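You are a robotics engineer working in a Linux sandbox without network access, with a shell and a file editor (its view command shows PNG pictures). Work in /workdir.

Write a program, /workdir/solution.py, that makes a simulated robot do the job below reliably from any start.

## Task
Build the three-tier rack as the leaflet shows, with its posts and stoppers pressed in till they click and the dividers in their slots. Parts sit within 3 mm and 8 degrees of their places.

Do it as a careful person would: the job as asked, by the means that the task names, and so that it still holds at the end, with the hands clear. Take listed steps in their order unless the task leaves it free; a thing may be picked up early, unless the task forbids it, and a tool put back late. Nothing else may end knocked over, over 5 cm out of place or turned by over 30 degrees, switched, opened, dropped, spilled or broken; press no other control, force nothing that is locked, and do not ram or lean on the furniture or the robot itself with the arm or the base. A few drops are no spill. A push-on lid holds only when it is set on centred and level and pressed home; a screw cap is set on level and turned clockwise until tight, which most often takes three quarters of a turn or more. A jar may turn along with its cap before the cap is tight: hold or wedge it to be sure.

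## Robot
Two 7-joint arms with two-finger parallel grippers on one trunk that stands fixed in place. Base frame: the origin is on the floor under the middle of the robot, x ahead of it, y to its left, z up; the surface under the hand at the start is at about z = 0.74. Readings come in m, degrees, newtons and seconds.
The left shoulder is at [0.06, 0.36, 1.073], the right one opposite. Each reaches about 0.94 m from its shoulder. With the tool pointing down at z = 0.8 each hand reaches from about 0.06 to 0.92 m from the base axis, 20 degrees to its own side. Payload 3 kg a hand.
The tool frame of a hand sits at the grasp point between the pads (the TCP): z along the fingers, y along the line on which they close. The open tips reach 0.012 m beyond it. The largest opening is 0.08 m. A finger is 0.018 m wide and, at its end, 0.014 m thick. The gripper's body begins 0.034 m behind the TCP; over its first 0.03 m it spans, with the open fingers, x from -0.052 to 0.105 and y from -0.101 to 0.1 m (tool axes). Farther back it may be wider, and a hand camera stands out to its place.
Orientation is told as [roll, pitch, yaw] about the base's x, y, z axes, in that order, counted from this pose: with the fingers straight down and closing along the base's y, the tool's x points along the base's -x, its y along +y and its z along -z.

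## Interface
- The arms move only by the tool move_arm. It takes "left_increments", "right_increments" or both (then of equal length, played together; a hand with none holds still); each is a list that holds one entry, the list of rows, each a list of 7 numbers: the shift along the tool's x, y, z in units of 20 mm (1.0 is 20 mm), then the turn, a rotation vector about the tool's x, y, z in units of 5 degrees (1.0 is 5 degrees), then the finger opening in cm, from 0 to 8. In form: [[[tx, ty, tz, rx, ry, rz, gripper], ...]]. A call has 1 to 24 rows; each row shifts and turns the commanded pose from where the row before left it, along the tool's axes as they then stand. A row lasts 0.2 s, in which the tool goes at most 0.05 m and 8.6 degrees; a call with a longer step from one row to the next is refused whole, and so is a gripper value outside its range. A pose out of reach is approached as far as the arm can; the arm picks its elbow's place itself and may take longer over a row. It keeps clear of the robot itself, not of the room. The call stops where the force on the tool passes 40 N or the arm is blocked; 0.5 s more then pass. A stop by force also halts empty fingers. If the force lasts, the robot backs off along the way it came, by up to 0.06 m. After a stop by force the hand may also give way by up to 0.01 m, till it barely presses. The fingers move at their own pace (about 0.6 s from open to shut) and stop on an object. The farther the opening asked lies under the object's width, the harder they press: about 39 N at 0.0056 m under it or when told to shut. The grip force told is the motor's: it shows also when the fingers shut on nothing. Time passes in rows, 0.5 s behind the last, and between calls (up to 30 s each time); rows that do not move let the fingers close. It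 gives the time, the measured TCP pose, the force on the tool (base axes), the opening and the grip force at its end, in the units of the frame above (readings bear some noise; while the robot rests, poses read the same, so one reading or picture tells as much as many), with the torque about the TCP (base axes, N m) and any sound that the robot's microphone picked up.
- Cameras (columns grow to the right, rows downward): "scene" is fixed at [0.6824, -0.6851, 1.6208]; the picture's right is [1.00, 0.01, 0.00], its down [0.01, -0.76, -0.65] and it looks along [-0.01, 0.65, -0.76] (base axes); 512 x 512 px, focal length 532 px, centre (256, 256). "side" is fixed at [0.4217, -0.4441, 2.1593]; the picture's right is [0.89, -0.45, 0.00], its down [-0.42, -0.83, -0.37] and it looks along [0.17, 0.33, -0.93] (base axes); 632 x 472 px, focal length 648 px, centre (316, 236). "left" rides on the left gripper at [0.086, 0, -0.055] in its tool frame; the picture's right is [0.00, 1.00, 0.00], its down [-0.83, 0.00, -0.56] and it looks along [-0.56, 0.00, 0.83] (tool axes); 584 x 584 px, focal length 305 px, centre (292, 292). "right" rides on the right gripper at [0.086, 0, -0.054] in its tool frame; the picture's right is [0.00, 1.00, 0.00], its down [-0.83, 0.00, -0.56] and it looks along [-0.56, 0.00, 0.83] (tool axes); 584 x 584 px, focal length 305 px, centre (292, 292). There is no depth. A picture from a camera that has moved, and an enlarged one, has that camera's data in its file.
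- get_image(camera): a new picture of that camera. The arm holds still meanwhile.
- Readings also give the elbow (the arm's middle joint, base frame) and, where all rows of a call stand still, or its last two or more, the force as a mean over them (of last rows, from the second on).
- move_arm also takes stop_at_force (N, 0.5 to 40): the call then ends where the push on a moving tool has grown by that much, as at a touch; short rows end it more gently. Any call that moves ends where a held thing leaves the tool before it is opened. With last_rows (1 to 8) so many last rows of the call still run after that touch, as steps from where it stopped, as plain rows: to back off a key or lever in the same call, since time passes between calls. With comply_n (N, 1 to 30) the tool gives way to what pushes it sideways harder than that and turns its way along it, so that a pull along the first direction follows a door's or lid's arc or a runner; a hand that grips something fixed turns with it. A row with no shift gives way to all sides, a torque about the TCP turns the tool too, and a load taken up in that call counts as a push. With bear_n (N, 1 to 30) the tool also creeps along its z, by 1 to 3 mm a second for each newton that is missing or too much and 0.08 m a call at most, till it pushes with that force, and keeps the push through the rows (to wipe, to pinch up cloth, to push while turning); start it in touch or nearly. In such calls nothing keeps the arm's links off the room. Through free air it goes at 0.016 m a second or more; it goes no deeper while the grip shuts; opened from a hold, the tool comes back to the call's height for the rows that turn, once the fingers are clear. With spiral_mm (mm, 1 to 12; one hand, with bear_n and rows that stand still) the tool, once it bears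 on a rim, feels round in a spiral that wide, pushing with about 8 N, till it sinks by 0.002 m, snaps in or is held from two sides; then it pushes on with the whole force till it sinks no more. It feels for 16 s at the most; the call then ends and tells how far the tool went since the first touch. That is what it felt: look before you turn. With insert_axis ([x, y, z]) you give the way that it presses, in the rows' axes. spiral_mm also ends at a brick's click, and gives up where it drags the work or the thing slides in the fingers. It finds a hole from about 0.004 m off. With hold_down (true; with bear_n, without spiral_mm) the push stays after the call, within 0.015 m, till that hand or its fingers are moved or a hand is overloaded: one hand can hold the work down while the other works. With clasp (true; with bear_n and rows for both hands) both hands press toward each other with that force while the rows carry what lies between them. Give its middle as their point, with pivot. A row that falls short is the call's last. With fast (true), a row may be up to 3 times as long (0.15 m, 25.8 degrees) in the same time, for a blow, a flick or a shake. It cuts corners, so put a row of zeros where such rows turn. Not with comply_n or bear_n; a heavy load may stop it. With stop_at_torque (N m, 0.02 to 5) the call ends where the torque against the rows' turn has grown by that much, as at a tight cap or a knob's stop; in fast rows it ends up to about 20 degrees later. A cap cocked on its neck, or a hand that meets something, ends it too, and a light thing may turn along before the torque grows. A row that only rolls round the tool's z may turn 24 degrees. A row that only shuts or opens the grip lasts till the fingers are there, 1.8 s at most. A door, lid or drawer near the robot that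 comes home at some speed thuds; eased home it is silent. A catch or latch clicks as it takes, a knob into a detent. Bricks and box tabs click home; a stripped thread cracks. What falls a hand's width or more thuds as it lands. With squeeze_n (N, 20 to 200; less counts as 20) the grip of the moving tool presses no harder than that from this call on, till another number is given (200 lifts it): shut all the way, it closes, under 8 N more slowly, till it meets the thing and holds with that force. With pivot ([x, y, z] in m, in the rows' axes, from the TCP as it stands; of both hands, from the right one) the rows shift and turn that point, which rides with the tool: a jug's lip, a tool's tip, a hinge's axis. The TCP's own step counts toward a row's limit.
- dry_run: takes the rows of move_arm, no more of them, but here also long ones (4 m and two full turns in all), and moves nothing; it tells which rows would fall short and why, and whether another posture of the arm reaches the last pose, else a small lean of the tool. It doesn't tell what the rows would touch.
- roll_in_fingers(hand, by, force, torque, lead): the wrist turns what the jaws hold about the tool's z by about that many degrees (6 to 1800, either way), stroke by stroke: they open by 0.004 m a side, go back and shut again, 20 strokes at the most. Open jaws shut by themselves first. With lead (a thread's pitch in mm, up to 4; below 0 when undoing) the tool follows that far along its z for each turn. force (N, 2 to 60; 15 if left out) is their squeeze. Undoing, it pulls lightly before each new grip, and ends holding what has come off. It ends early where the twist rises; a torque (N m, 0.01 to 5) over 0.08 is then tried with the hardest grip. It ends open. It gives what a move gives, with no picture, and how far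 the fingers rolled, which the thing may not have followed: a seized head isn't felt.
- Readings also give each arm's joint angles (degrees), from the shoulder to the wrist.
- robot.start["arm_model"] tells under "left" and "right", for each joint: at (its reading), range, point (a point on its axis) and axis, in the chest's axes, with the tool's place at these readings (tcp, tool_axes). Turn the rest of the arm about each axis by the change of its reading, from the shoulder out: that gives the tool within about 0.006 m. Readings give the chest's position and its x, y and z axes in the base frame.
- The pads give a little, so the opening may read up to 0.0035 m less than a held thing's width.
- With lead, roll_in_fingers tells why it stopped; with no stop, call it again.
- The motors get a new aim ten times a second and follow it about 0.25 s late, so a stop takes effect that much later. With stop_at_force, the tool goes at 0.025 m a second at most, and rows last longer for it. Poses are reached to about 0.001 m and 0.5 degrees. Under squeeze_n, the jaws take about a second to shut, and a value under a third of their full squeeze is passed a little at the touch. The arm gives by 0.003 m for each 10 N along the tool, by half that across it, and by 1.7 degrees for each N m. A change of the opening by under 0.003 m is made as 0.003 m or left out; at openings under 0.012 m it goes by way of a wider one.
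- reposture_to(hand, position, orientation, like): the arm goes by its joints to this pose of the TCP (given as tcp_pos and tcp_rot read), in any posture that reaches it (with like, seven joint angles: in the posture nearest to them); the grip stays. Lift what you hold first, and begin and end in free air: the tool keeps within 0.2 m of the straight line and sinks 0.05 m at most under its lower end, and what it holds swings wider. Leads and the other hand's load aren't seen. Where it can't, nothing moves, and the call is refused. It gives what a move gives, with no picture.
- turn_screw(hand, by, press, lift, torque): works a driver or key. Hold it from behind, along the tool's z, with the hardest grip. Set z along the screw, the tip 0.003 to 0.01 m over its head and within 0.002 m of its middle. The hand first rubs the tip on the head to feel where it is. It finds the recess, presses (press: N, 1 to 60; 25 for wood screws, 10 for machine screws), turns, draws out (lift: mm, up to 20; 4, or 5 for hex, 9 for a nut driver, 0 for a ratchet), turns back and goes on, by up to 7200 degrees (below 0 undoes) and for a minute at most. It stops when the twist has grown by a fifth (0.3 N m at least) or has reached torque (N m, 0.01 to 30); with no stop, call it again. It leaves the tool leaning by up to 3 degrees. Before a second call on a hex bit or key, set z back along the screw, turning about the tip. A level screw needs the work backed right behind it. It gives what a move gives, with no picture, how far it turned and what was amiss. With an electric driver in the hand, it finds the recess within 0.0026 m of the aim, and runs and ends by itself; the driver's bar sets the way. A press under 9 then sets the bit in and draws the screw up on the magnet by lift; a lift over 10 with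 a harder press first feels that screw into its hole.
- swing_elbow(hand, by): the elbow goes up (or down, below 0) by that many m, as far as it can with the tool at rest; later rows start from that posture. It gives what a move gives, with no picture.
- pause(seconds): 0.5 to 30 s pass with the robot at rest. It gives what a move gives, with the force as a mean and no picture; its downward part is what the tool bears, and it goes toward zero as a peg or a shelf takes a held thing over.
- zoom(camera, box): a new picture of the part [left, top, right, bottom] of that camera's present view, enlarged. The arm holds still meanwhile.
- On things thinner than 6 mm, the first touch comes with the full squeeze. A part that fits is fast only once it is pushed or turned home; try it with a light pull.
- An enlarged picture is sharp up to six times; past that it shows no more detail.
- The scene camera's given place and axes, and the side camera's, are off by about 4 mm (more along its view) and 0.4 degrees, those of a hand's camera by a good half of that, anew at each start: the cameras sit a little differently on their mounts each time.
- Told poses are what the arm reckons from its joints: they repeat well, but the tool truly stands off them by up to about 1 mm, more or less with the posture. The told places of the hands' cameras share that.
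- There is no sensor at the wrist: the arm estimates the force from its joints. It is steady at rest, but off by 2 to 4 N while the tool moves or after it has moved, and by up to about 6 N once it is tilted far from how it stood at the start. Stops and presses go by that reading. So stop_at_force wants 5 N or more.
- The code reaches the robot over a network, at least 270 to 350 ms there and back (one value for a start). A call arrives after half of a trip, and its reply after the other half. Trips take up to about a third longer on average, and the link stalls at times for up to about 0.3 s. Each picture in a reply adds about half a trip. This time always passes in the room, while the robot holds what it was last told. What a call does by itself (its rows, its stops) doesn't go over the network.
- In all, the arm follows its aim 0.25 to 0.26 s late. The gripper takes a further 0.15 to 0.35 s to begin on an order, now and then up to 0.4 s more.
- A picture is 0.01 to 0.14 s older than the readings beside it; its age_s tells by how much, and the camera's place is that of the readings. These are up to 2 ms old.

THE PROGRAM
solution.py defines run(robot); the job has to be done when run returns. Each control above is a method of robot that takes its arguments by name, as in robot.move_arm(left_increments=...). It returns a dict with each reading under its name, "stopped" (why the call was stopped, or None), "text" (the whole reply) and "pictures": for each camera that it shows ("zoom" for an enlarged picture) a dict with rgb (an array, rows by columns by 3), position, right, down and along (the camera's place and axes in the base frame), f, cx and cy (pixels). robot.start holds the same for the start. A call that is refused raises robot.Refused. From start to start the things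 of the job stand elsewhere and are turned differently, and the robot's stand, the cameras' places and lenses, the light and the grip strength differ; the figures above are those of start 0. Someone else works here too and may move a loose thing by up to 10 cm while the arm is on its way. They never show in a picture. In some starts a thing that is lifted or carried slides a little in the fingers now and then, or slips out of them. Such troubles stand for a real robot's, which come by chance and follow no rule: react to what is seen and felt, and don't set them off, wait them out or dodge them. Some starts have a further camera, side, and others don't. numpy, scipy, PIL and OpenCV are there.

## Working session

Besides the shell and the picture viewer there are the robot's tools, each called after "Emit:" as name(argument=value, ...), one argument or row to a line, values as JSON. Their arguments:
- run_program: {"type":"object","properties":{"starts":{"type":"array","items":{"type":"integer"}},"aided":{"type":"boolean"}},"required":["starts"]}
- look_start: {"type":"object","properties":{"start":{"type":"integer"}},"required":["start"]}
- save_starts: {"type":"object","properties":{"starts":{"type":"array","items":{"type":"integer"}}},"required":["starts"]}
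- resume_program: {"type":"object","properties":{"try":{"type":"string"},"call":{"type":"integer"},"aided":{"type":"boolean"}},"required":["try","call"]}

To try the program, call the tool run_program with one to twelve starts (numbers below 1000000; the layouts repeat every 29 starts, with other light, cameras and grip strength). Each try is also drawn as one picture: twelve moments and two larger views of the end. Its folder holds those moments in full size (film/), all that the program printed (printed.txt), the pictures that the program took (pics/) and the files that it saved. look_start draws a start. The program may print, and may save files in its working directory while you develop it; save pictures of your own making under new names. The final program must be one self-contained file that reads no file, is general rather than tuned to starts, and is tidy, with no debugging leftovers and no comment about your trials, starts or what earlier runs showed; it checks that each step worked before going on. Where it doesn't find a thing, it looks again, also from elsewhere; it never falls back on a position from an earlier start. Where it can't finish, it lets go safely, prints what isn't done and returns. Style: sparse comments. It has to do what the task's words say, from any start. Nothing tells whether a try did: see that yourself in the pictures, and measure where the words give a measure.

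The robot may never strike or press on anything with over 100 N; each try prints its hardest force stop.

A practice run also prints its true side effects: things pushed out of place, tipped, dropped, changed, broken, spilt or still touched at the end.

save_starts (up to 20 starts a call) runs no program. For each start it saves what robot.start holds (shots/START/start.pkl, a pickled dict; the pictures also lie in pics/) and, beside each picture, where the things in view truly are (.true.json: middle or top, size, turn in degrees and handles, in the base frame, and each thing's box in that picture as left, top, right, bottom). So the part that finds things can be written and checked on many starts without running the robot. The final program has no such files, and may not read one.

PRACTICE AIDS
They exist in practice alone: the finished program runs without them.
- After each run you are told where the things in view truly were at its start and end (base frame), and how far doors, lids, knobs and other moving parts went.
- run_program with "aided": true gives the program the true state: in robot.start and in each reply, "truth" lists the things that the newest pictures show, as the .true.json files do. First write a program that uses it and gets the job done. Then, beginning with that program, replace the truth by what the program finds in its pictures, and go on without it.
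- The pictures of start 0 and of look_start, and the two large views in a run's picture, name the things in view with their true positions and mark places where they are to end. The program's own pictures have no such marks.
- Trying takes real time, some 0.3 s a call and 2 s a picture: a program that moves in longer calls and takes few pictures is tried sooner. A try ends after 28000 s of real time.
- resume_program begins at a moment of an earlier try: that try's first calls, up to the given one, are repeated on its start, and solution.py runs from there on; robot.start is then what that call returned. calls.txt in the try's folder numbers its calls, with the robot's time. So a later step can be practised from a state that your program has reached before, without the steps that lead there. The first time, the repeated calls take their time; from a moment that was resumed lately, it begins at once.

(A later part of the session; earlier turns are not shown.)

```bash
cd /workdir && cat src/10_geometry.py src/15_dev.py && cat mode.sh dev.py
```

```text
"""Builds the three-tier rack: finds the parts with the hand cameras, plans each grasp and checks each step."""
import itertools
from collections import namedtuple
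from dataclasses import dataclass

import cv2
import numpy as np
from scipy import ndimage
from scipy.spatial import ConvexHull
from scipy.spatial.transform import Rotation

MM = 0.001
DEG = np.pi / 180
UP = np.array([0.0, 0.0, 1.0])
DOWN = np.diag([-1.0, 1.0, -1.0])

TABLE = 0.740
BOARD = 0.749
HOLDER = 0.7645
TRAY_HEIGHT = 0.040
TIER = 0.105
PEG = 0.014
SOCKETS = [(x, y) for x in (-0.099, 0.099) for y in (-0.069, 0.069)]
SLOTS = (-0.031, 0.031)
TRAYS = ('lavender', 'pink', 'teal')


def pose(place=(0, 0, 0), turn=None):
    result = np.eye(4)
    result[:3, 3] = place
    if turn is not None:
        result[:3, :3] = turn
    return result


def spin(vector):
    return Rotation.from_rotvec(vector).as_matrix()


def flat(x, y, z, yaw=0.0):
    return pose((x, y, z), spin(UP * yaw * DEG))


def inverse(frame):
    return pose(-frame[:3, :3].T @ frame[:3, 3], frame[:3, :3].T)


def apply(frame, points):
    return np.asarray(points, float) @ frame[:3, :3].T + frame[:3, 3]


def unit(vector):
    return vector / np.maximum(np.linalg.norm(vector, axis=-1, keepdims=True), 1e-12)


def square(vectors, to):
    return unit(vectors - (vectors * to).sum(-1, keepdims=True) * to)


def between(first, second):
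    return np.arccos(np.clip((first * second).sum(-1), -1, 1)) / DEG


def wrap(angle, period=360):
    return (angle + period / 2) % period - period / 2


def heading(vector):
    return np.arctan2(vector[..., 1], vector[..., 0]) / DEG


def lean(frame):
    return between(frame[:3, 2], UP)


class Solid:
    """A convex piece."""

    def __init__(self, points):
        self.points = np.array(points, float)
        self.planes = np.unique(ConvexHull(self.points).equations.round(7), axis=0)
        self.middle = self.points.mean(0)
        self.radius = np.linalg.norm(self.points - self.middle, axis=1).max()

    def entry(self, origin, rays):
        """How far each ray goes before it enters the piece, infinite where it misses."""
        result = np.full(len(rays), np.inf)
        offset = self.middle - origin
        near = np.flatnonzero(offset @ offset - (rays @ offset) ** 2 < self.radius ** 2)
        if len(near):
            rate = rays[near] @ self.planes[:, :3].T
            gap = self.planes[:, :3] @ origin + self.planes[:, 3]
            reach = -gap / np.where(np.abs(rate) < 1e-9, 1e-9, rate)
            enter = np.where(rate < 0, reach, -np.inf).max(1)
            leave = np.where(rate >= 0, reach, np.inf).min(1)
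            result[near] = np.where((enter < leave) & (enter > 0), enter, np.inf)
        return result

    def cloud(self, spacing):
        low, high = self.points.min(0), self.points.max(0)
        axes = [np.linspace(a, b, int(np.ceil((b - a) / spacing)) + 1) for a, b in zip(low, high)]
        grid = np.stack(np.meshgrid(*axes), -1).reshape(-1, 3)
        depth = (grid @ self.planes[:, :3].T + self.planes[:, 3]).max(1)
        return np.vstack([self.points[::1 + len(self.points) // 40], grid[(depth < 1e-5) & (depth > -0.6 * spacing)]])


def block(xs, ys, zs):
    return Solid(np.array(list(itertools.product(xs, ys, zs))) * MM)


def turned(profile, x=0.0, y=0.0):
    """A lathed piece from (height, radius) pairs in mm."""
    angles = np.arange(32) * np.pi / 16
    return Solid([(x + r * MM * np.cos(a), y + r * MM * np.sin(a), z * MM) for z, r in profile for a in angles])


def wall(along, across, side):
    corners = [(end * (along - inset), side * (across - inset - thick), z) for end in (-1, 1) for thick in (0, 3)
               for inset, z in ((0.9, 1.5), (0, 40.2))]
    return Solid(np.array(corners)[:, [0, 1, 2] if along > across else [1, 0, 2]] * MM)


SHAPES = {
    'tray': [block((-89, 89), (-59, 59), (1, 4))]
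            + [wall(*size, side) for size in ((93, 63), (63, 93)) for side in (-1, 1)]
            + [turned([(0, 10.5), (40, 10.5)], x, y) for x, y in SOCKETS],
    'divider': [Solid([np.array([a * (59.5 - cut), b * (1.9 - cut), 20 + c * (19 + cut)]) * MM
                       for a, b, c in itertools.product((-1, 1), repeat=3) for cut in (0, 1)])],
    'post': [turned([(0, 5), (1.5, 6), (14, 6)]), turned([(14, 9), (79, 9)]), turned([(79, 5), (88, 5), (91, 3)])],
    'stopper': [turned([(0, 5), (1.5, 6), (14, 6)]), turned([(14, 9), (17, 11), (28, 11), (33, 7)])],
}


class Thing:
    """A part of the kit. Its frame lies at its underside, or at the tip of its lower peg."""

    def __init__(self, kind, colour, frame):
        self.kind, self.colour, self.pose = kind, colour, frame
        self.solids = SHAPES[kind]
        self.tray = None
        self.failed, self.laid = [], []

    @property
    def middle(self):
        return apply(self.pose, UP * {'post': 0.0455, 'stopper': 0.0225}.get(self.kind, 0.02))

    @property
    def upright(self):
        return lean(self.pose) < 40

    def __str__(self):
        return f'{self.colour} {self.kind}'


PALM = [block((-20, 20), (-101, 101), (-110, -34)), block((-52, -20), (-17, 17), (-85, -46))]
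WRIST = [block((75, 110), (-13, 13), (-84, -50)), block((20, 100), (-13, 13), (-105, -70)),
         turned([(-270, 48), (-110, 48)]), turned([(-160, 30), (-116, 30)], -0.043, 0.043)]


def fingers(opening):
    return [Solid([(x * MM, side * (opening / 2 + y * MM), z * MM) for x in (-9, 9)
                   for y, z in ((0, 12), (12, 12), (14.5, 9), (14.5, -7), (26, -22), (26, -34), (0, -34))])
            for side in (-1, 1)]
import time as _time  #D
_LOG = {'file': None, 'pic': 0}  #D
np.set_printoptions(precision=4, suppress=True, linewidth=200)  #D
def note(*words):  #D
    if _LOG['file'] is None: _LOG['file'] = open('log.txt', 'w')  #D
    print(*words, file=_LOG['file'], flush=True)  #D
def mm(v): return np.round(np.asarray(v) * 1000, 1).tolist()  #D
def st(s): return '(' + ' '.join(f'{v:.4f}' for v in s[:3]) + ' ' + ' '.join(f'{v:.1f}' for v in s[3:]) + ')'  #D
def note_reply(arm, reply, target, options):  #D
    heard = [l for l in reply['text'].split('\n') if not l.startswith(('left', 'right', 't:', 'chest', 'stopped'))]  #D
    m = stance_of(arm.tool, target[3])  #D
    note(f"      t{reply['t']:.0f} {arm.side[0]}", st(m), 'err', mm(m[:3] - target[:3]), np.round(m[3:] - target[3:], 1).tolist(), 'F', arm.force.tolist(), 'w', arm.width, 'q', np.rint(arm.joints).astype(int).tolist(), options or '', (reply['stopped'] or '')[:110], ' '.join(heard)[:200])  #D
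def note_picture(name, shots, things, scene, faint=False):  #D
    from PIL import Image  #D
    ims = []  #D
    for sh in shots:  #D
        im = np.clip(sh.rgb, 0, 255).astype(np.uint8).copy()  #D
        for t in things:  #D
            px = sh.outline(t, scene, faint and t.colour == 'white')[1]; off = sh.edges(t, scene, 2 * MM, faint)[2]  #D
            for q, o in zip(px, off): cv2.circle(im, tuple(int(round((v - .5) * 8)) for v in q), 7, (0, 255, 0) if np.isfinite(o) else (255, 0, 0), -1, cv2.LINE_AA, 3)  #D
        ims.append(cv2.resize(im, (584, 584)))  #D
    _LOG['pic'] += 1  #D
    Image.fromarray(np.hstack(ims)).save(f"v{_LOG['pic']:03d}_{name}.jpg", quality=88)  #D
    note(f"   picture v{_LOG['pic']:03d}_{name}")  #D
def twist(T): return mm(T[:3, 3]) + np.round(Rotation.from_matrix(T[:3, :3]).as_rotvec(degrees=True), 1).tolist()  #D
def note_bench(b):  #D
    note('bench', {k: len(b.loose(k)) for k in ('tray', 'post', 'divider', 'stopper')}, 'kit', b.kit.pose[:2, 3], 'leaflet', b.leaflet and b.leaflet.pose[:2, 3], 'doubts', len(b.doubts))  #D
    for t in b.loose('tray') + b.loose('stopper'): note('   ', t, t.middle, 'lean', round(lean(t.pose)), 'head', round(heading(t.pose[:3, 0] if t.kind == 'tray' else -t.pose[:3, 2]), 1))  #D
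import pickle as _pk, os as _os, glob as _glob  #D
def dump(name, job, shots=()):  #D
    class P(_pk.Pickler):  #D
        def persistent_id(self, o):  #D
            if o is job.left.robot: return 'robot'  #D
            if isinstance(o, type) or callable(o) and hasattr(o, '__code__'):  #D
                if getattr(o, '__module__', 0) == dump.__module__ and globals().get(o.__name__) is o: return o.__name__  #D
    slim = []  #D
    for s in shots:  #D
        c = Shot.__new__(Shot); c.__dict__.update(s.__dict__); c.maps = {}; c.rgb = np.clip(s.rgb + .5, 0, 255).astype(np.uint8); slim.append(c)  #D
    with open(name + '.pkl', 'wb') as f: P(f).dump((job, slim))  #D
def undump(path, robot=None):  #D
    class U(_pk.Unpickler):  #D
        def persistent_load(self, k): return robot if k == 'robot' else globals()[k]  #D
    job, shots = U(open(path, 'rb')).load()  #D
    for s in shots: s.rgb = s.rgb.astype(np.float32)  #D
    return job, shots  #D
def resumed(robot):  #D
    if robot.start['t'] < 1: return None  #D
    path = min(_glob.glob(RESUME + '/job*.pkl') + _glob.glob(RESUME + '/trouble*.pkl'), key=lambda p: abs(int(p[-8:-4]) - robot.start['t']))  #D
    note('resumed', path, robot.start['t'])  #D
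    job = undump(path, robot)[0]  #D
    for arm in job.arms: arm.read(robot.start)  #D
    if 'trouble' in path: job.recover(False)  #D
    return job  #D
_SP = {'rng': None, 'hold': None, 'left': None, 'count': 0}  #D
def spoil(arm, rows, options):  #D
    if not DROPS or not arm.held or options or arm.other.opening == 0: return  #D
    if _SP['rng'] is None: _SP['rng'] = np.random.default_rng(int(abs(arm.robot.start['right_tcp_pos'][0]) * 1e4) + SEED)  #D
    if _SP['hold'] is not arm.origin:  #D
        _SP['hold'] = arm.origin; r = _SP['rng']  #D
        _SP['left'] = int(r.integers(4, 24)) if r.random() < DROPS.get(arm.held.kind, 0) and _SP['count'] < DROPS['most'] else None  #D
    if _SP['left'] is not None:  #D
        k = _SP['left']; _SP['left'] -= len(rows)  #D
        if k < len(rows):  #D
            _SP['left'] = None; _SP['count'] += 1; note('SPOIL', arm.held); tail = len(rows) - k  #D
            rows[k + 1:] = [r for r in rows[k + 1:k + 4]] + [[0.0] * 7 for _ in range(4)]  #D
            for r in rows[k:k + 4]: r[6] = min(arm.width * 100 + 1.2, 8)  #D
            del rows[24 * (k // 24 + 1):]  #D
DROPS, SEED, RESUME = {}, 0, ''  #D
#!/bin/sh
sed -i '$d' /workdir/src/15_dev.py; echo "DROPS, SEED, RESUME = $1  #D" >> /workdir/src/15_dev.py; /workdir/build.sh
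import json,glob,pickle,numpy as np,cv2
from PIL import Image
from vis import load,save
def src(*names,g=None):
    g=g if g is not None else {}
    for f in sorted(glob.glob('/workdir/src/*.py')):
        if not names or any(n in f for n in names): exec(compile(open(f).read(),f,'exec'),g)
    return g
def truth(s):
    th={}
    for f in glob.glob(f'/workdir/shots/{s%29}/pics/*.true.json'):
        for t in json.load(open(f))['things']: th[(t['name'],tuple(t['centre']))]=t
    return list(th.values())
def true_things(G,s):
    out=[]
    for t in truth(s):
        c=t['centre']; n=t['name']
        if 'tray' in n: out.append(G['Thing']('tray',n.split()[0],G['flat'](c[0],c[1],c[2]-.02,t['yaw'])))
        if 'divider' in n: out.append(G['Thing']('divider','yellow',G['flat'](c[0],c[1],c[2]-.02,t['yaw']+90)))
        if 'post' in n: out.append(G['Thing']('post','white',G['flat'](c[0],c[1],c[2]-.0455)))
    return out
def mount(G,s,side):
    d=pickle.load(open(f'/workdir/shots/{s%29}/start.pkl','rb'))
    from scipy.spatial.transform import Rotation as Ro
    T=G['pose'](d[side+'_tcp_pos'],Ro.from_euler('xyz',d[side+'_tcp_rot'],degrees=True).as_matrix()@G['DOWN'])
    return G['inverse'](T)@G['camera_pose'](d['pictures'][side])
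def survey_shots(G,s):
    eyes={k:G['Eye']() for k in('left','right')}; shots=[]
    for f in sorted(glob.glob(f'/workdir/runs/007_start{s}/pics/*.png')):
        if '/000_' in f: continue
        side='left' if 'left' in f else 'right'; p=load(f)
        T=G['camera_pose'](p)@G['inverse'](mount(G,s,side))
        sh=G['Shot'](p,eyes[side],[(T,G['fingers'](0.08)+G['PALM'][:1])]); sh.name=f.split('/')[-1]; shots.append(sh)
    return eyes,shots
def overlay(sh,things,scene,span=None,scale=1):
    im=cv2.resize(np.clip(sh.rgb,0,255).astype(np.uint8),None,fx=scale,fy=scale,interpolation=cv2.INTER_CUBIC)
    for t in things:
        P,px,n=sh.outline(t,scene)
        if span: _,_,off,gr=sh.edges(t,scene,span)
        for i,q in enumerate(px):
            c=(0,255,0) if not span or np.isfinite(off[i]) else (255,0,0)
            cv2.circle(im,tuple(int(round((v*scale-.5)*8)) for v in q),6,c,-1,cv2.LINE_AA,3)
    return im
```

```bash
cd /workdir && cat src/40_arm.py
```

```text
BALLS = MM * np.array([(0, -35, -5, 32), (0, 35, -5, 32), (0, -70, -70, 48), (0, 0, -70, 55), (0, 70, -70, 48),
                       (85, 0, -72, 38), (0, 0, -140, 80), (0, 0, -210, 70)])
FOREARM = np.array([(along / 5, 0) for along in range(6)] + [(0, 0.08), (0.25, 0.065)])
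Posture = namedtuple('Posture', 'stretch roll bend twist wrist hinge elbow')


class Trouble(Exception):
    """A step went wrong and may be tried again."""


class Shortfall(Trouble):
    def __init__(self, arm):
        super().__init__(f'the {arm.side} arm falls short')


def frames(stances):
    """A stance is x, y, z, yaw, roll and pitch, which tips the hand about its closing axis."""
    stances = np.atleast_2d(stances)
    (cy, cr, cp), (sy, sr, sp), zero = np.cos(stances[:, 3:].T * DEG), np.sin(stances[:, 3:].T * DEG), 0 * stances[:, 0]
    return np.array([[sy * sr * sp - cy * cp, -sy * cr, -cy * sp - sy * sr * cp, stances[:, 0]],
                     [-sy * cp - cy * sr * sp, cy * cr, cy * sr * cp - sy * sp, stances[:, 1]],
                     [cr * sp, sr, -cr * cp, stances[:, 2]], [zero, zero, zero, zero + 1]]).transpose(2, 0, 1)


def stance_of(tool, yaw):
    angles = Rotation.from_matrix(tool[..., :3, :3] @ DOWN).as_euler('ZXY', degrees=True)
    angles[..., 0] = yaw + wrap(angles[..., 0] - yaw)
    return np.concatenate([tool[..., :3, 3], angles], -1)


def raised(stance, height):
    return stance + np.array([0, 0, height, 0, 0, 0])


def paced(path, step, turn=7.5):
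    """Even steps along a path of stances."""
    path = np.asarray(path)
    moves = np.diff(path, axis=0)
    spans = np.maximum(np.linalg.norm(moves[:, :3], axis=1) / step, np.abs(moves[:, 3:]).sum(1) / turn)
    clock = np.concatenate([[0], np.cumsum(spans + 1e-9)])
    ticks = np.linspace(0, clock[-1], int(np.ceil(clock[-1])) + 1)
    return np.column_stack([np.interp(ticks, clock, values) for values in path.T])


def rows_along(path, opening):
    tools = frames(path)
    steps = np.linalg.inv(tools[:-1]) @ tools[1:]
    turns = Rotation.from_matrix(steps[:, :3, :3]).as_rotvec(degrees=True)
    return np.column_stack([steps[:, :3, 3] / 0.02, turns / 5, np.full(len(steps), opening * 100)]).tolist()


class Arm:
    def __init__(self, robot, side):
        start = robot.start
        self.robot, self.side, self.sign = robot, side, 1 if side == 'left' else -1
        self.chest = pose(start['chest position'], np.transpose(start['chest axes']))
        self.model = {key: np.array(value) for key, value in start['arm_model'][side].items()}
        self.shoulder = apply(self.chest, self.model['point'][0])
        self.other = self.held = self.hold = self.origin = self.dropped = None
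        self.read(start)
        self.stance = stance_of(self.tool, self.sign * self.joints[6] + heading(self.tool[:3, 3] - self.shoulder))
        self.opening, self.clearance = 0.08, 0.02
        self.parked = np.array([0.6, 0.57 * self.sign, 1.11, 0, 0, 0])
        self.clicked = False
        self.lens = start['pictures'][side]
        self.eye = Eye(self.lens)
        self.mount = inverse(self.tool) @ camera_pose(self.lens)

    def read(self, reply):
        turn = Rotation.from_euler('xyz', reply[f'{self.side}_tcp_rot'], degrees=True).as_matrix() @ DOWN
        self.tool = pose(reply[f'{self.side}_tcp_pos'], turn)
        self.joints = np.array(reply[f'{self.side}_joint angles'])
        self.force = np.array(reply[f'{self.side}_force'])
        self.width = reply[f'{self.side}_grip_width']
        self.time = reply['t']  #D
        if self.held:
            self.held.pose = self.tool @ self.hold

    def follow(self, path, **options):
        """Plays a path that begins at the present stance. Gives the reason if it was stopped."""
        rows = rows_along(path, self.opening)
        spoil(self, rows, options); path = np.vstack([path] + [path[-1:]] * 9)  #D
        for first in range(0, len(rows), 24):
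            try:
                reply = self.robot.move_arm(**{f'{self.side}_increments': [rows[first:first + 24]]}, **options)
            except self.robot.Refused as refusal:
                note('REFUSED', self.side, self.joints, st(stance_of(self.tool, self.stance[3])), [st(s) for s in path[:3]], st(path[-1]))  #D
                raise Trouble(f'a move was refused: {refusal}') from None
            self.read(reply)
            self.other.read(reply)
            self.clicked |= any(word in reply['text'] for word in ('snap', 'click'))
            aim = path[min(first + 24, len(rows))]
            # The joints move in small steps, so only a part of a small error is taken up.
            share = 1 if reply['stopped'] or self.miss(aim) > 2.5 * MM else 0.35
            self.stance = aim + share * (stance_of(self.tool, aim[3]) - aim)
            note_reply(self, reply, aim, options)  #D
            self.check_grip('left the tool' in (reply['stopped'] or ''))
            self.other.check_grip()
            if reply['stopped']:
                return reply['stopped']
        return None

    def check_grip(self, gone=False):
        if self.held and (gone and not self.clicked or self.width < 1.2 * MM):
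            self.dropped, self.held = self.held, None
            raise Trouble(f'the {self.dropped} slipped out')
        if self.held and self.held.kind == 'post' and self.held.upright and self.width < 0.012:
            slid = SHAPES['post'][1].points[:, 2].max() - apply(inverse(self.hold), fingers(0)[0].points)[:, 2].min()
            if slid > 0.008:
                self.hold = self.hold @ pose(-slid * UP)
                raise Trouble(f'the {self.held} has slid down to its pin')

    def line(self, goal, step=0.02, **options):
        return self.follow(paced([self.stance, goal], step), **options)

    def go(self, path):
        stopped = self.follow(path)
        if stopped:
            raise Trouble(f'the {self.side} arm was stopped: {stopped}')

    def go_on(self, path):
        """Joins a path whose beginning the hand should have reached."""
        if self.miss(path[0]) > 0.02:
            raise Shortfall(self)
        self.go(np.vstack([paced([self.stance, path[1]], 0.048, 8), path[2:]]))

    def miss(self, goal):
        error = stance_of(self.tool, goal[3]) - goal
        return np.linalg.norm(error[:3]) + 0.06 * DEG * np.linalg.norm(error[3:])

    def settle(self, goal):
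        for _ in range(3):
            self.go(paced([self.stance, goal], 0.012))
            if self.miss(goal) < 1.7 * MM:
                return
        if self.miss(goal) > 4 * MM:
            raise Shortfall(self)

    def lower(self, depth, force, step):
        return self.line(raised(self.stance, -depth), step, stop_at_force=force)

    def lift(self, height, step=0.01):
        self.go(paced([self.stance, raised(self.stance, height)], step))

    def press(self):
        """Pushes down harder and harder till something clicks."""
        deepest = self.stance[2] - PEG - 0.004
        for force in (16, 24, 30, 35):
            if not self.clicked and self.stance[2] > deepest:
                self.lower(0.004 + force * 0.6 * MM, force, 0.0012)

    def ease(self):
        """Takes the push off what the hand has set down."""
        for _ in range(3):
            if self.force[2] > 6:
                self.line(raised(self.stance, (self.force[2] - 3) * 0.35 * MM))

    def grip(self, opening):
        self.opening = opening
        # A stop by force halts the fingers, so the order is then given again.
        for _ in range(2):
            if not self.follow(np.array([self.stance, self.stance])):
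                return

    def take(self, thing, clearance):
        """Notes how a thing is held, and the opening that lets it go."""
        self.held, self.hold, self.clearance, self.clicked = thing, inverse(self.tool) @ thing.pose, clearance, False

    def release(self, opening):
        self.held = None
        self.grip(opening)

    def linkage(self, joints):
        """The tool's pose in the chest's axes at these joint angles, and how it moves with each of them."""
        frame, axes = np.eye(4), []
        for angle, point, axis in zip(joints - self.model['at'], self.model['point'], self.model['axis']):
            axes.append((apply(frame, point), frame[:3, :3] @ axis))
            turn = spin(unit(axis) * angle * DEG)
            frame = frame @ pose(point - turn @ point, turn)
        tool = frame @ pose(self.model['tcp'], self.model['tool_axes'].T)
        return tool, np.array([[*np.cross(axis, tool[:3, 3] - point), *(0.15 * axis)] for point, axis in axes]).T

    def offset(self, joints, goal):
        """How far a pose in the chest's axes is from the tool's at these joint angles, and the joints' effects."""
        tool, rates = self.linkage(joints)
        turn = Rotation.from_matrix(goal[:3, :3] @ tool[:3, :3].T).as_rotvec()
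        return np.concatenate([goal[:3, 3] - tool[:3, 3], 0.15 * turn]), rates

    def solved(self, joints, goal, free=1):
        """The joint angles that reach a pose by the least motion, as the arm itself would."""
        for _ in range(3):
            error, rates = self.offset(joints, goal)
            rates = rates * free
            step = np.linalg.solve(rates.T @ rates + 1e-5 * np.eye(7), rates.T @ error) / DEG
            joints = joints + np.clip(step, -10, 10)
        return joints

    def reposture(self, stance, like):
        orientation = Rotation.from_matrix(frames(stance)[0, :3, :3] @ DOWN).as_euler('xyz', degrees=True)
        try:
            reply = self.robot.reposture_to(hand=self.side, position=stance[:3].tolist(),
                                            orientation=orientation.tolist(), like=list(map(float, like)))
        except self.robot.Refused:
            note('      refused', st(stance), np.rint(like))  #D
            return False
        self.read(reply)
        self.stance = stance if self.miss(stance) < 5 * MM else self.unwound(stance_of(self.tool, 0.0))
        note_reply(self, reply, stance, 'elbow')  #D
        self.check_grip()
        return True

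    def raise_elbow(self, slack):
        """Brings the elbow back on top, where the plans expect it. The tool may stray by the slack meanwhile."""
        if abs(self.joints[2]) < 14:
            return
        kept, joints, postures = self.linkage(self.joints)[0], self.joints, []
        free, (low, high) = np.arange(7) != 2, self.model['range'].T

        def stray(angles):
            return np.linalg.norm(self.offset(angles, kept)[0])

        for twist in np.linspace(joints[2], 0, int(abs(joints[2]) / 3) + 1)[1:]:
            joints = self.solved(np.where(free, joints, twist), kept, free)
            if stray(joints) < 2 * MM and (joints > low + 6).all() and (joints < high - 6).all():
                postures.append(joints)
        while postures and abs(self.joints[2] - postures[-1][2]) > 8:
            near = [k for k, like in enumerate(postures) if stray((self.joints + like) / 2) < slack]
            if not near or not self.reposture(self.stance, postures[near[-1]]):
                return
            postures = postures[near[-1] + 1:]

    def glide(self, path):
        """Follows a path through free air, with a halt wherever the elbow would drift too far."""
        first, joints = 0, self.joints
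        for k, tool in enumerate(inverse(self.chest) @ frames(path)):
            joints = self.solved(joints, tool)
            if abs(joints[2]) > 45 and first + 2 < k < len(path) - 2:
                self.go_on(path[first:k + 1])
                self.raise_elbow(0.012)
                first, joints = k, self.joints
        self.go_on(path[first:])

    def untangle(self):
        """Goes by the joints to the parking place if the arm has wound itself into another posture."""
        if abs(self.joints[2]) > 70 or abs(self.joints[4]) > 130 or self.joints[5] < -10:
            note('   UNTANGLE', self.joints)  #D
            self.follow(paced([self.stance, raised(self.stance, max(1.2 - self.stance[2], 0.01))], 0.02))
            for height in (0.1, 0.2, 0.3):
                if self.reposture(raised(self.parked, height), (-20, 5, 0, 100, 0, 75, -20)):
                    return

    def shot(self, about=None, size=None):
        """A picture from the hand camera, enlarged to show this size about a point if one is given."""
        if about is None:
            picture = self.robot.get_image(camera=self.side)['pictures'][self.side]
        else:
            x, y, depth = apply(inverse(self.tool @ self.mount), about)
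            f, centre = self.lens['f'], np.array([self.lens['cx'], self.lens['cy']])
            half = int(np.clip(size / 2 * f / max(depth, 0.05), 50, centre.min() - 1))
            middle = np.clip(centre + f * np.array([x, y]) / max(depth, 0.05), half, 2 * centre - half).astype(int)
            box = [*(middle - half).tolist(), *(middle + half).tolist()]
            picture = self.robot.zoom(camera=self.side, box=box)['pictures']['zoom']
        return Shot(picture, self.eye, [(self.tool, fingers(self.width) + PALM),
                                        (self.other.tool, fingers(self.other.width) + PALM + WRIST)])

    def posture(self, stances):
        """The arm's postures with the elbow on top."""
        stances = np.atleast_2d(stances)
        tools = frames(stances)
        pointing = tools[:, :3, 2]
        flange = tools[:, :3, 3] - 0.207 * pointing
        offset = square(flange - self.shoulder, pointing)
        stretch = np.linalg.norm(flange - 0.088 * offset - self.shoulder, axis=1)
        roll, bend = 0, 180
        for _ in range(5):
            wrist = flange - 0.088 * offset
            span = np.linalg.norm(wrist - self.shoulder, axis=1, keepdims=True)
            line = (wrist - self.shoulder) / span
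            up = square(UP, line)
            along = np.minimum((span ** 2 + 0.3266 ** 2 - 0.3928 ** 2) / (2 * span), 0.3266)
            elbow = self.shoulder + along * line + np.sqrt(np.maximum(0.3266 ** 2 - along ** 2, 0)) * up
            forearm = unit(wrist - elbow)
            forearm = 0.978 * forearm - 0.21 * square(up, forearm)
            offset = square(forearm, pointing)
            hinge = np.cross(offset, pointing)
            roll = np.maximum(roll, between(hinge, np.cross(up, line)))
            bend = np.minimum(bend, between(forearm, pointing))
        twist = np.arctan2(-(offset * tools[:, :3, 1]).sum(1), -(offset * tools[:, :3, 0]).sum(1)) / DEG
        wound = stances[:, 3] - heading(stances[:, :3] - self.shoulder)
        return Posture(stretch, roll, bend, self.sign * (wound + wrap(twist - wound)), wrist, hinge, elbow)

    def unwound(self, stances):
        """The same poses with the yaw counted within the wrist's range."""
        middle = heading(stances[..., :3] - self.shoulder) - 45 * self.sign
        return np.concatenate([stances[..., :3], (middle + wrap(stances[..., 3] - middle))[..., None],
                               stances[..., 4:]], -1)

    def strain(self, stances, rise=0.0):
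        """How awkward each stance is, infinite where it is out of reach."""
        stances = np.atleast_2d(stances)
        stretch, roll, bend, twist, *_ = self.posture(stances)
        cramp = np.maximum(0.44 - stretch, 0) / 0.05
        stretch = np.maximum(stretch, self.posture(raised(stances, rise)).stretch - 0.004)
        cost = ((np.maximum(stretch - 0.64, 0) / 0.06) ** 2 + 2 * ramp(stretch, 0.7, 0.717) + cramp ** 2
                + 1.5 * (np.maximum(25 - bend, 0) / 18) ** 2 + (np.maximum(roll - 75, 0) / 40) ** 2
                + 0.5 * (stances[:, 5] / 45) ** 2 + 0.5 * ((twist + 30) / 160) ** 2)
        possible = (stretch < 0.717) & (bend > 11) & (roll < 115) & (np.abs(twist + 45) < 155)
        return np.where(possible & (np.abs(stances[:, 5]) < 100), cost, np.inf)

    def aimed(self, point, yaw, pitch, distance, gaze=34):
        """The stance that shows a point at this angle from the fingers' direction."""
        stance = np.array([0, 0, 0, yaw, 0, pitch], float)
        stance[:3] = point - apply(frames(stance)[0], self.mount[:3, 3] + distance * spin([0, -gaze * DEG, 0]) @ UP)
        return stance

    def bulk(self, stances):
        """Balls that cover the arm and what it holds."""
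        balls = BALLS
        if self.held:
            cloud = apply(self.hold, CLOUDS[self.held.kind])
            balls = np.vstack([balls, np.pad(cloud[::len(cloud) // 30], ((0, 0), (0, 1)), constant_values=0.02)])
        hand = np.vstack([apply(tool, balls[:, :3]) for tool in frames(stances)])
        forearm = self.forearm(stances).reshape(-1, 3)
        radii = np.tile(balls[:, 3], len(hand) // len(balls))
        return np.vstack([hand, forearm]), np.concatenate([radii, np.full(len(forearm), 0.075)])

    def gap(self, stances):
        """How far these stances keep from the other arm."""
        (mine, my_radii), (its, its_radii) = self.bulk(stances), self.other.bulk(self.other.stance)
        return (np.linalg.norm(mine[:, None] - its, axis=2) - my_radii[:, None] - its_radii).min()

    def hides(self, points, cameras):
        """Which of these cameras the hand's body keeps from seeing all of the points."""
        back, hidden = inverse(self.tool), np.zeros(len(cameras), bool)
        for point, solid in itertools.product(apply(back, points), PALM + WRIST):
            hidden |= np.isfinite(solid.entry(point, unit(apply(back, cameras) - point)))
        return hidden

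    def forearm(self, stances):
        """Points along the forearm and on the plate at its inner side."""
        wrist, hinge, elbow = (value[:, None] for value in self.posture(stances)[4:])
        return wrist + FOREARM[:, :1] * (elbow - wrist) - self.sign * FOREARM[:, 1:] * hinge
```

```bash
cd /workdir && cat src/50_planning.py
```

```text
BODY = np.vstack([solid.cloud(0.01) for solid in PALM + WRIST[:2]] + [solid.cloud(0.014) for solid in WRIST[2:]])
FINGERS = np.array([solid.cloud(0.003) for solid in fingers(0.0)])
CLOUDS = {kind: np.vstack([solid.cloud(0.012 if kind == 'tray' else 0.006) for solid in solids])
          for kind, solids in SHAPES.items()}
PITCHES = (0, -12, 12, -22, 22, -30, 30, -38, 38, -45, 45)
SLACK = 5 * MM
LIFT = 0.02
LIKENESS = np.array([20, 20, 20, 0.05, 0, 0.05])


def finger_cloud(opening, stride=1):
    shift = np.multiply.outer(opening, [[0, 0.5, 0]])
    return np.concatenate([FINGERS[0, ::stride] - shift, FINGERS[1, ::stride] + shift], -2)


def hand_cloud(opening, held=None, hold=None):
    return np.vstack([BODY, finger_cloud(opening, 5)] + ([apply(hold, CLOUDS[held.kind])] if held else []))


def carried(stances, cloud):
    tools = frames(stances)
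    return cloud @ tools[:, :3, :3].transpose(0, 2, 1) + tools[:, None, :3, 3]


class Room:
    """The heights of everything on the table, grown by several margins. The hand comes and goes from above."""

    def __init__(self, bench, things):
        self.top = bench.heights(things)
        unknown = np.abs(FLOOR[..., 1] - bench.kit.pose[1, 3]) > 0.43 if bench.kit else True
        self.tight = cv2.dilate(self.top, disc(0.002))
        # A fingertip may brush a loose stopper, which gives way.
        fixed = bench.heights([thing for thing in things if thing not in bench.loose('stopper')])
        self.firm = np.maximum(cv2.dilate(fixed, disc(0.002)), cv2.erode(self.top, disc(0.002)))
        self.snug = cv2.dilate(self.top, disc(0.006))
        self.wide = cv2.dilate(np.maximum(self.top, np.float32(TABLE + 0.1) * unknown), disc(0.018))
        # A lost tray may lie on top of anything.
        self.wide += 0.08 * bool(bench.kit and bench.missing('tray'))
        self.broad = cv2.dilate(self.top, np.ones((61, 61), np.uint8))
        self.known = {}

    @staticmethod
    def sunk(level, points):
        return (level[cell_of(points)] - points[..., 2]).max(-1)

    def clears(self, arm, stances):
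        """At which of these stances the forearm keeps off everything."""
        return self.sunk(self.broad, arm.forearm(stances)) < -0.07

    def sift(self, arm, stances, openings, costs, slack):
        """The numbers of the stances that pass a quick test for room, the cheapest first."""
        order = np.argsort(costs)[:np.isfinite(costs).sum()]
        for batch in np.split(order, range(60, len(order), 300)) if len(order) else ():
            tips = carried(stances[batch], finger_cloud(openings[batch], 13))
            depth = np.maximum(self.sunk(self.firm, tips), self.sunk(self.snug, carried(stances[batch], BODY[::9])))
            yield from batch[(depth < slack) & self.clears(arm, stances[batch])]

    def crowding(self, stance, opening):
        """How far the hand has to be raised from a stance so as not to touch, and how cramped it then is."""
        key = (opening, *np.rint(stance * (1e4, 1e4, 1e4, 5, 5, 5)))
            tips, body = carried(stance, finger_cloud(opening))[0], carried(stance, BODY)[0]
            rise = max(self.sunk(self.firm, tips) + 0.8 * MM, self.sunk(self.snug, body) + 3 * MM, 0)
            self.known[key] = rise, (300 * rise + 2 * (self.sunk(self.tight, tips) > rise)
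                                     + 0.4 * ramp(self.sunk(self.snug, tips) - rise, 0, 0.006)
                                     + 0.8 * ramp(self.sunk(self.wide, body) - rise, -0.012, 0.02))

    def in_sight(self, camera, point):
        line = point + unit(camera - point) * np.arange(0.03, np.linalg.norm(camera - point), 0.005)[:, None]
        return self.sunk(self.tight, line) < 0

    def route(self, arm, start, goal, cloud, level=False):
        """The corners of a path that goes up, across within reach, and down."""
        path = paced([start, goal], 0.01, 3)
        if len(path) <= 3:
            return [path]
        along = np.linspace(0, 1, len(path))
        if not level:
            path[:, 5] *= 1 - ramp(abs(goal[3] - start[3]), 40, 120) * np.minimum(1.3 * np.sin(np.pi * along), 1)
        low, free = path[:, 2].copy(), ramp(np.minimum(along, 1 - along) * len(path), 0, 4)
        gaps = np.abs(along[:, None] - along) * len(path)
        for _ in range(4):
            stretch, roll, bend, *_ = arm.posture(path)
            # A straight wrist could flip over, so the hand points more nearly down there.
            straight = np.maximum(ramp(bend, 16, 8), ramp(roll, 100, 130)) * (not level)
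            path[:, 5] *= 1 - 0.5 * np.max(straight - 0.12 * gaps, axis=1) * free
            excess = np.max(np.maximum(stretch - 0.695, 0) - 0.004 * gaps, axis=1) * free
            path[:, :2] -= 1.1 * excess[:, None] * unit(path[:, :2] - arm.shoulder[:2])
            need = path[:, 2] + np.maximum(self.sunk(self.wide, carried(path, cloud)) + LIFT,
                                           self.sunk(self.broad, arm.forearm(path)) + 0.08)
            need = np.maximum(np.max(need - 0.012 * np.maximum(gaps - 2, 0), axis=1), low)
            path[:, 2] = np.minimum(np.maximum.accumulate(need), np.maximum.accumulate(need[::-1])[::-1])
        return [np.array([start, path[0]]), path, np.array([path[-1], goal])]


def sweep(legs, step):
    """Rows' stances along the legs of a route, which keep its corners."""
    pieces = [paced(leg, step)[1:] for leg in legs if np.abs(leg[-1] - leg[0]).max() > 1e-5]
    return np.vstack([legs[0][:1], *pieces, legs[-1][-1:]])


def backed(stance, distance):
    """A stance drawn back along the fingers."""
    return stance - np.pad(distance * frames(stance)[0, :3, 2], (0, 3))


def pinches(frame, points, opening, pitches=PITCHES):
    """Grips that close along a frame's y at these points of it (mm, with a cost), either way round."""
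    for (*point, cost), turn, pitch in itertools.product(points, (0, 180), pitches):
        yield stance_of(frame @ frames([*np.multiply(point, MM), turn, 0, pitch])[0], 0.0), opening, cost


def overhang(pitch):
    """How far the fingers reach below the grasp point."""
    return 0.012 * np.cos(pitch * DEG) + 0.009 * abs(np.sin(pitch * DEG))


def fan(thing, points, yaws, opening):
    """Grips on a round part at these points and yaws at every pitch, with the fingertips above its underside."""
    for ((x, y, z), cost), yaw, pitch in itertools.product(points, yaws, PITCHES):
        rise = 0 if thing.upright else max(overhang(pitch) + 1.6 * MM - RADIUS[thing.kind], 0)
        yield np.array([x, y, z + rise, yaw, 0, pitch]), opening, cost


def grips(thing):
    """Ways to take hold of a thing that leave it as it lies: the stance, the opening and a cost."""
    if thing.kind == 'tray':
        for turn, wall, cost in ((0, 61.5, 0), (180, 61.5, 0), (90, 91.5, 0.4), (270, 91.5, 0.4)):
            for opening in (0.022,) if lean(thing.pose) < 5 else (0.03, 0.04, 0.05):
                point = (0, wall, 30, cost + 20 * (opening - 0.022))
                yield from pinches(thing.pose @ flat(0, 0, 0, turn), [point], opening)
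    elif thing.kind == 'divider':
        yield from pinches(thing.pose, [(x, 0, 32, abs(x) / 40) for x in range(-30, 31, 15)], 0.02)
    else:
        heights = {('post', True): ((69, 0), (74, 0.3)), ('post', False): ((62, 0), (50, 0.3), (72, 0.4), (40, 1)),
                   ('stopper', True): ((28, 0), (31, 0.5)),
                   ('stopper', False): ((24, 0), (27, 0.15), (29, 0.4), (31, 0.8))}[thing.kind, thing.upright]
        bearing = heading(thing.pose[:3, 2])
        yield from fan(thing, [(apply(thing.pose, UP * height * MM), cost) for height, cost in heights],
                       range(0, 360, 15) if thing.upright else (bearing, bearing + 180), 2 * RADIUS[thing.kind] + 0.014)


def seizes(thing):
    """Grips on a part that only have to get it off its place. A stopper may turn between the pads."""
    if thing.upright or thing.kind == 'tray':
        yield from grips(thing)
    elif thing.kind == 'divider':
        face = thing.pose @ pose(0.02 * UP, spin([-np.sign(thing.pose[2, 1]) * 90 * DEG, 0, 0]))
        for (opening, cost), pitch in itertools.product(((0.05, 0), (0.046, 1)), PITCHES[:7]):
            points = [(side * x, 0, overhang(pitch) / MM - 2, cost + abs(x - 40) / 20 + abs(pitch) / 12)
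                      for side in (-1, 1) for x in (30, 40, 50)]
            yield from pinches(face, points, opening, [pitch])
    else:
        middle, bearing = thing.middle, heading(thing.pose[:3, 2])
        offsets = np.linspace(-0.005, 0.005, 5) if thing.kind == 'stopper' else np.linspace(-0.04, 0.04, 9)
        for turn in range(0, 360, 15 if thing.kind == 'stopper' else 180):
            frame = flat(*middle, bearing + turn)
            slope = (frame[:3, 0] @ thing.pose[:3, 2]) * thing.pose[2, 2]
            across = apply(inverse(frame) @ thing.pose, CLOUDS[thing.kind])[:, 1]
            awkward = np.interp(abs(wrap(turn, 180)), (0, 15, 30, 45, 60, 75, 90), (0, 0.9, 2.2, 5, 5.5, 3.5, 0.5))
            awkward *= 1 + 3 * max(thing.pose[2, 2], 0)
            # Taken end to end, a stopper springs out unless its peg is well on the pad.
            astray = np.abs(offsets - apply(inverse(frame), thing.pose[:3, 3])[0]) * (abs(wrap(turn, 180)) > 50)
            costs = awkward + 0.6 * np.abs(offsets) / offsets[-1] + 5 * ramp(astray, 0.007, 0.011)
            for play, extra in ((0.011, 0), (0.005, 0.5)):
                points = [(apply(frame, (x, (across.min() + across.max()) / 2, slope * x)), cost + extra)
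                          for x, cost in zip(offsets, costs)]
                yield from fan(thing, points, [bearing + turn], np.ptp(across) + play)


def presses(thing):
    """Ways to rest the shut fingers on a part that lies: the stances and their costs."""
    cloud, long = apply(thing.pose, CLOUDS[thing.kind]), thing.pose[:3, 0 if thing.kind == 'divider' else 2]
    turns = np.array([(0, 0, 0, yaw, 0, pitch) for yaw in range(0, 360, 15) for pitch in PITCHES], float)
    edges = np.column_stack([-0.009 * np.sign(turns[:, 5]), np.tile((0, 0.012), (len(turns), 1))])
    turns[:, :3] = -(frames(turns)[:, :3, :3] @ edges[..., None])[..., 0]
    stances, costs = [], []
    alongs = (0, -0.006, 0.006) if thing.kind == 'stopper' else (0, -0.02, 0.02, -0.035, 0.035)
    for along, aside in itertools.product(alongs, (0, -0.004, 0.004)):
        point = thing.middle + along * long + aside * unit(np.cross(UP, long))
        point[2] = cloud[np.linalg.norm(cloud[:, :2] - point[:2], axis=1) < 0.01, 2].max()
        stances.append(turns + np.pad(point, (0, 3)))
        costs.append(np.full(len(turns), 30 * abs(along) + 200 * abs(aside)))
    return np.vstack(stances), np.concatenate(costs)


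def dragged(arm, thing, shift, room):
    """The cost and the stance of the best press with which an arm can drag a part this far."""
    stances, costs = presses(thing)
    stances, shift = arm.unwound(stances), np.pad(shift, (0, 3))
    costs = costs + np.maximum(arm.strain(stances, 0.05), arm.strain(stances + shift, 0.05))
    best = np.inf, None
    for k in room.sift(arm, stances, np.zeros(len(costs)), costs, MM):
        if costs[k] >= best[0]:
            break
        path = paced([stances[k], stances[k] + shift], 0.015)
        rise, cost = np.max([room.crowding(stance, 0.0) for stance in path], axis=0)
        if rise < MM and costs[k] + cost < best[0] and room.clears(arm, path).all():
            best = costs[k] + cost, stances[k]
    return best


def towed(arm, posts, shift, before, after):
    """The cost and the stance of the best grip from the side on one of these posts, to slide the rack this far."""
    stances = arm.unwound(np.array([(*post.middle, yaw, 0, pitch) for post in posts
                                    for yaw in range(0, 360, 10) for pitch in (65, 75, 85)]))
    shift = np.pad(shift, (0, 3))
    costs = np.maximum(arm.strain(stances, 0.1), arm.strain(stances + shift, 0.1))
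    for k in np.argsort(costs)[:np.isfinite(costs).sum()]:
        ends = np.array([stances[k], backed(stances[k], 0.06)])
        if all(room.sunk(room.snug, carried(way, BODY)).max() < -6 * MM and room.clears(arm, way).all()
               and np.isfinite(arm.strain(way)).all() for room, way in ((before, ends), (after, ends + shift))):
            return costs[k], stances[k]
    return np.inf, None


def squared(thing, yaw):
    """The pose that a round part takes when the pads turn it square to them."""
    if thing.upright:
        return thing.pose @ flat(0, 0, 0, yaw - heading(thing.pose[:3, 0]))
    bearing = heading(-thing.pose[:3, 2])
    return lying(thing.kind, thing.middle, bearing + wrap(yaw - bearing, 180), lean(thing.pose)).pose


def alike(kind, goal, cost=0.0):
    """Goals that look the same as this one."""
    return [(goal @ flat(0, 0, 0, turn), cost) for turn in (range(0, 360, 15) if kind in RADIUS else (0, 180))]


def setting(arm, hold, opening, goals, room, yaw, limit=np.inf, slack=0.0):
    """The cost, stance and goal of the best way to set down what is held like this."""
    targets, costs = (np.array(values) for values in zip(*goals))
    stances = arm.unwound(stance_of(targets @ inverse(hold), 0.0))
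    costs = costs + arm.strain(stances, 0.06) + np.abs(stances[:, 3] - yaw) / 300
    best = limit, None, None
    for k in room.sift(arm, stances, np.full(len(goals), opening), np.where(costs < limit, costs, np.inf), slack):
        if costs[k] >= best[0]:
            break
        rise, cost = room.crowding(stances[k], opening)
        if rise <= slack and costs[k] + cost + 1000 * rise < best[0]:
            best = costs[k] + cost + 1000 * rise, stances[k], targets[k]
    return best


@dataclass
class Plan:
    cost: float
    arm: Arm
    thing: Thing
    ways: object
    pick: np.ndarray
    opening: float
    goals: list


def planned(arm, thing, ways, goals, before, after, near=None, limit=np.inf, extra=0.0):
    """The best of these ways for an arm to take a thing in one room, and to set it at one of the goals in another."""
    picks, openings, costs = (np.array(values) for values in zip(*ways(thing)))
    picks = arm.unwound(picks)
    costs = costs + extra + arm.strain(picks, 0.1 if thing.kind == 'post' else 0.05)
    if near is not None:
        costs = costs + np.minimum(np.abs(picks - near) @ LIKENESS, 1.5)
    for failed in thing.failed:
        costs = costs + 3 * ramp(np.abs(picks - failed) @ LIKENESS, 2, 0)
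    best, least = None, min(cost for _, cost in goals) if goals else 0
    for k in before.sift(arm, picks, openings, costs, SLACK):
        if costs[k] + least >= limit:
            break
        rise, cost = before.crowding(picks[k], openings[k])
        pick, cost = raised(picks[k], rise), costs[k] + cost if rise < SLACK else np.inf
        if cost + least >= limit:
            continue
        if goals:
            turns = thing.kind in RADIUS and abs(frames(pick)[0, :3, 1] @ thing.pose[:3, 2]) < 0.77
            hold = inverse(frames(pick)[0]) @ (squared(thing, pick[3]) if turns else thing.pose)
            rest, place, _ = setting(arm, hold, openings[k], goals, after, pick[3], limit - cost)
            cost = np.inf if place is None else cost + rest
        if cost < limit:
            best, limit = Plan(cost, arm, thing, ways, pick, openings[k], goals), cost
    return best


def handover(giver, goals, room):
    """How a divider held by its edges can pass to the other hand: both stances, and its pose in that hand."""
    taker, body = giver.other, PALM + WRIST + fingers(0.056)
    reach = np.vstack([hand_cloud(0.02) - UP * back for back in (0, 0.02, 0.05)])
    holds = []
    for hold in (giver.hold, giver.hold @ pose(0.04 * UP, DOWN)):
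        for stance, opening, cost in grips(Thing('divider', 'yellow', np.eye(4))):
            grip = frames(stance)[0]
            points = apply(hold @ grip, reach)
            gap = min((points @ solid.planes[:, :3].T + solid.planes[:, 3]).max(1).min() for solid in body)
            if gap > 5 * MM:
                cost += setting(taker, inverse(grip), opening, goals, room, 0.0)[0] + 2 * ramp(gap, 0.015, 0.005)
                holds.append((hold @ grip, inverse(grip), cost))
    best, limit = None, np.inf
    for x, z, yaw, roll in itertools.product((0.5, 0.58), (1.0, 1.15) * bool(holds), range(0, 360, 30), (-45, 45)):
        mine = giver.unwound(np.array([x, 0, z, yaw, roll, 0.0]))
        tools = frames(mine)[0] @ np.array([entry[0] for entry in holds])
        stances = taker.unwound(stance_of(tools, 0.0))
        costs = giver.strain(mine) + taker.strain(stances) + [entry[2] for entry in holds] + 2 * z
        costs[tools[:, 2, 2] > -0.4] = np.inf
        k = np.argmin(costs)
        if costs[k] < limit:
            hands = [apply(tool, hand_cloud(0.06)) for tool in (frames(mine)[0], tools[k])]
            apart = np.linalg.norm(giver.forearm(mine)[0][:, None] - taker.forearm(stances[k])[0], axis=2).min()
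            if (apart > 0.22 and giver.sign * (hands[0][:, 1].mean() - hands[1][:, 1].mean()) > 0.05
                    and room.sunk(room.wide, np.vstack(hands)) < -2 * LIFT):
                best, limit = (mine, stances[k], holds[k][1]), costs[k]
    note('   handover', len(holds), round(float(limit), 2), best and (st(best[0]), st(best[1]), twist(best[2])))  #D
    return best
```

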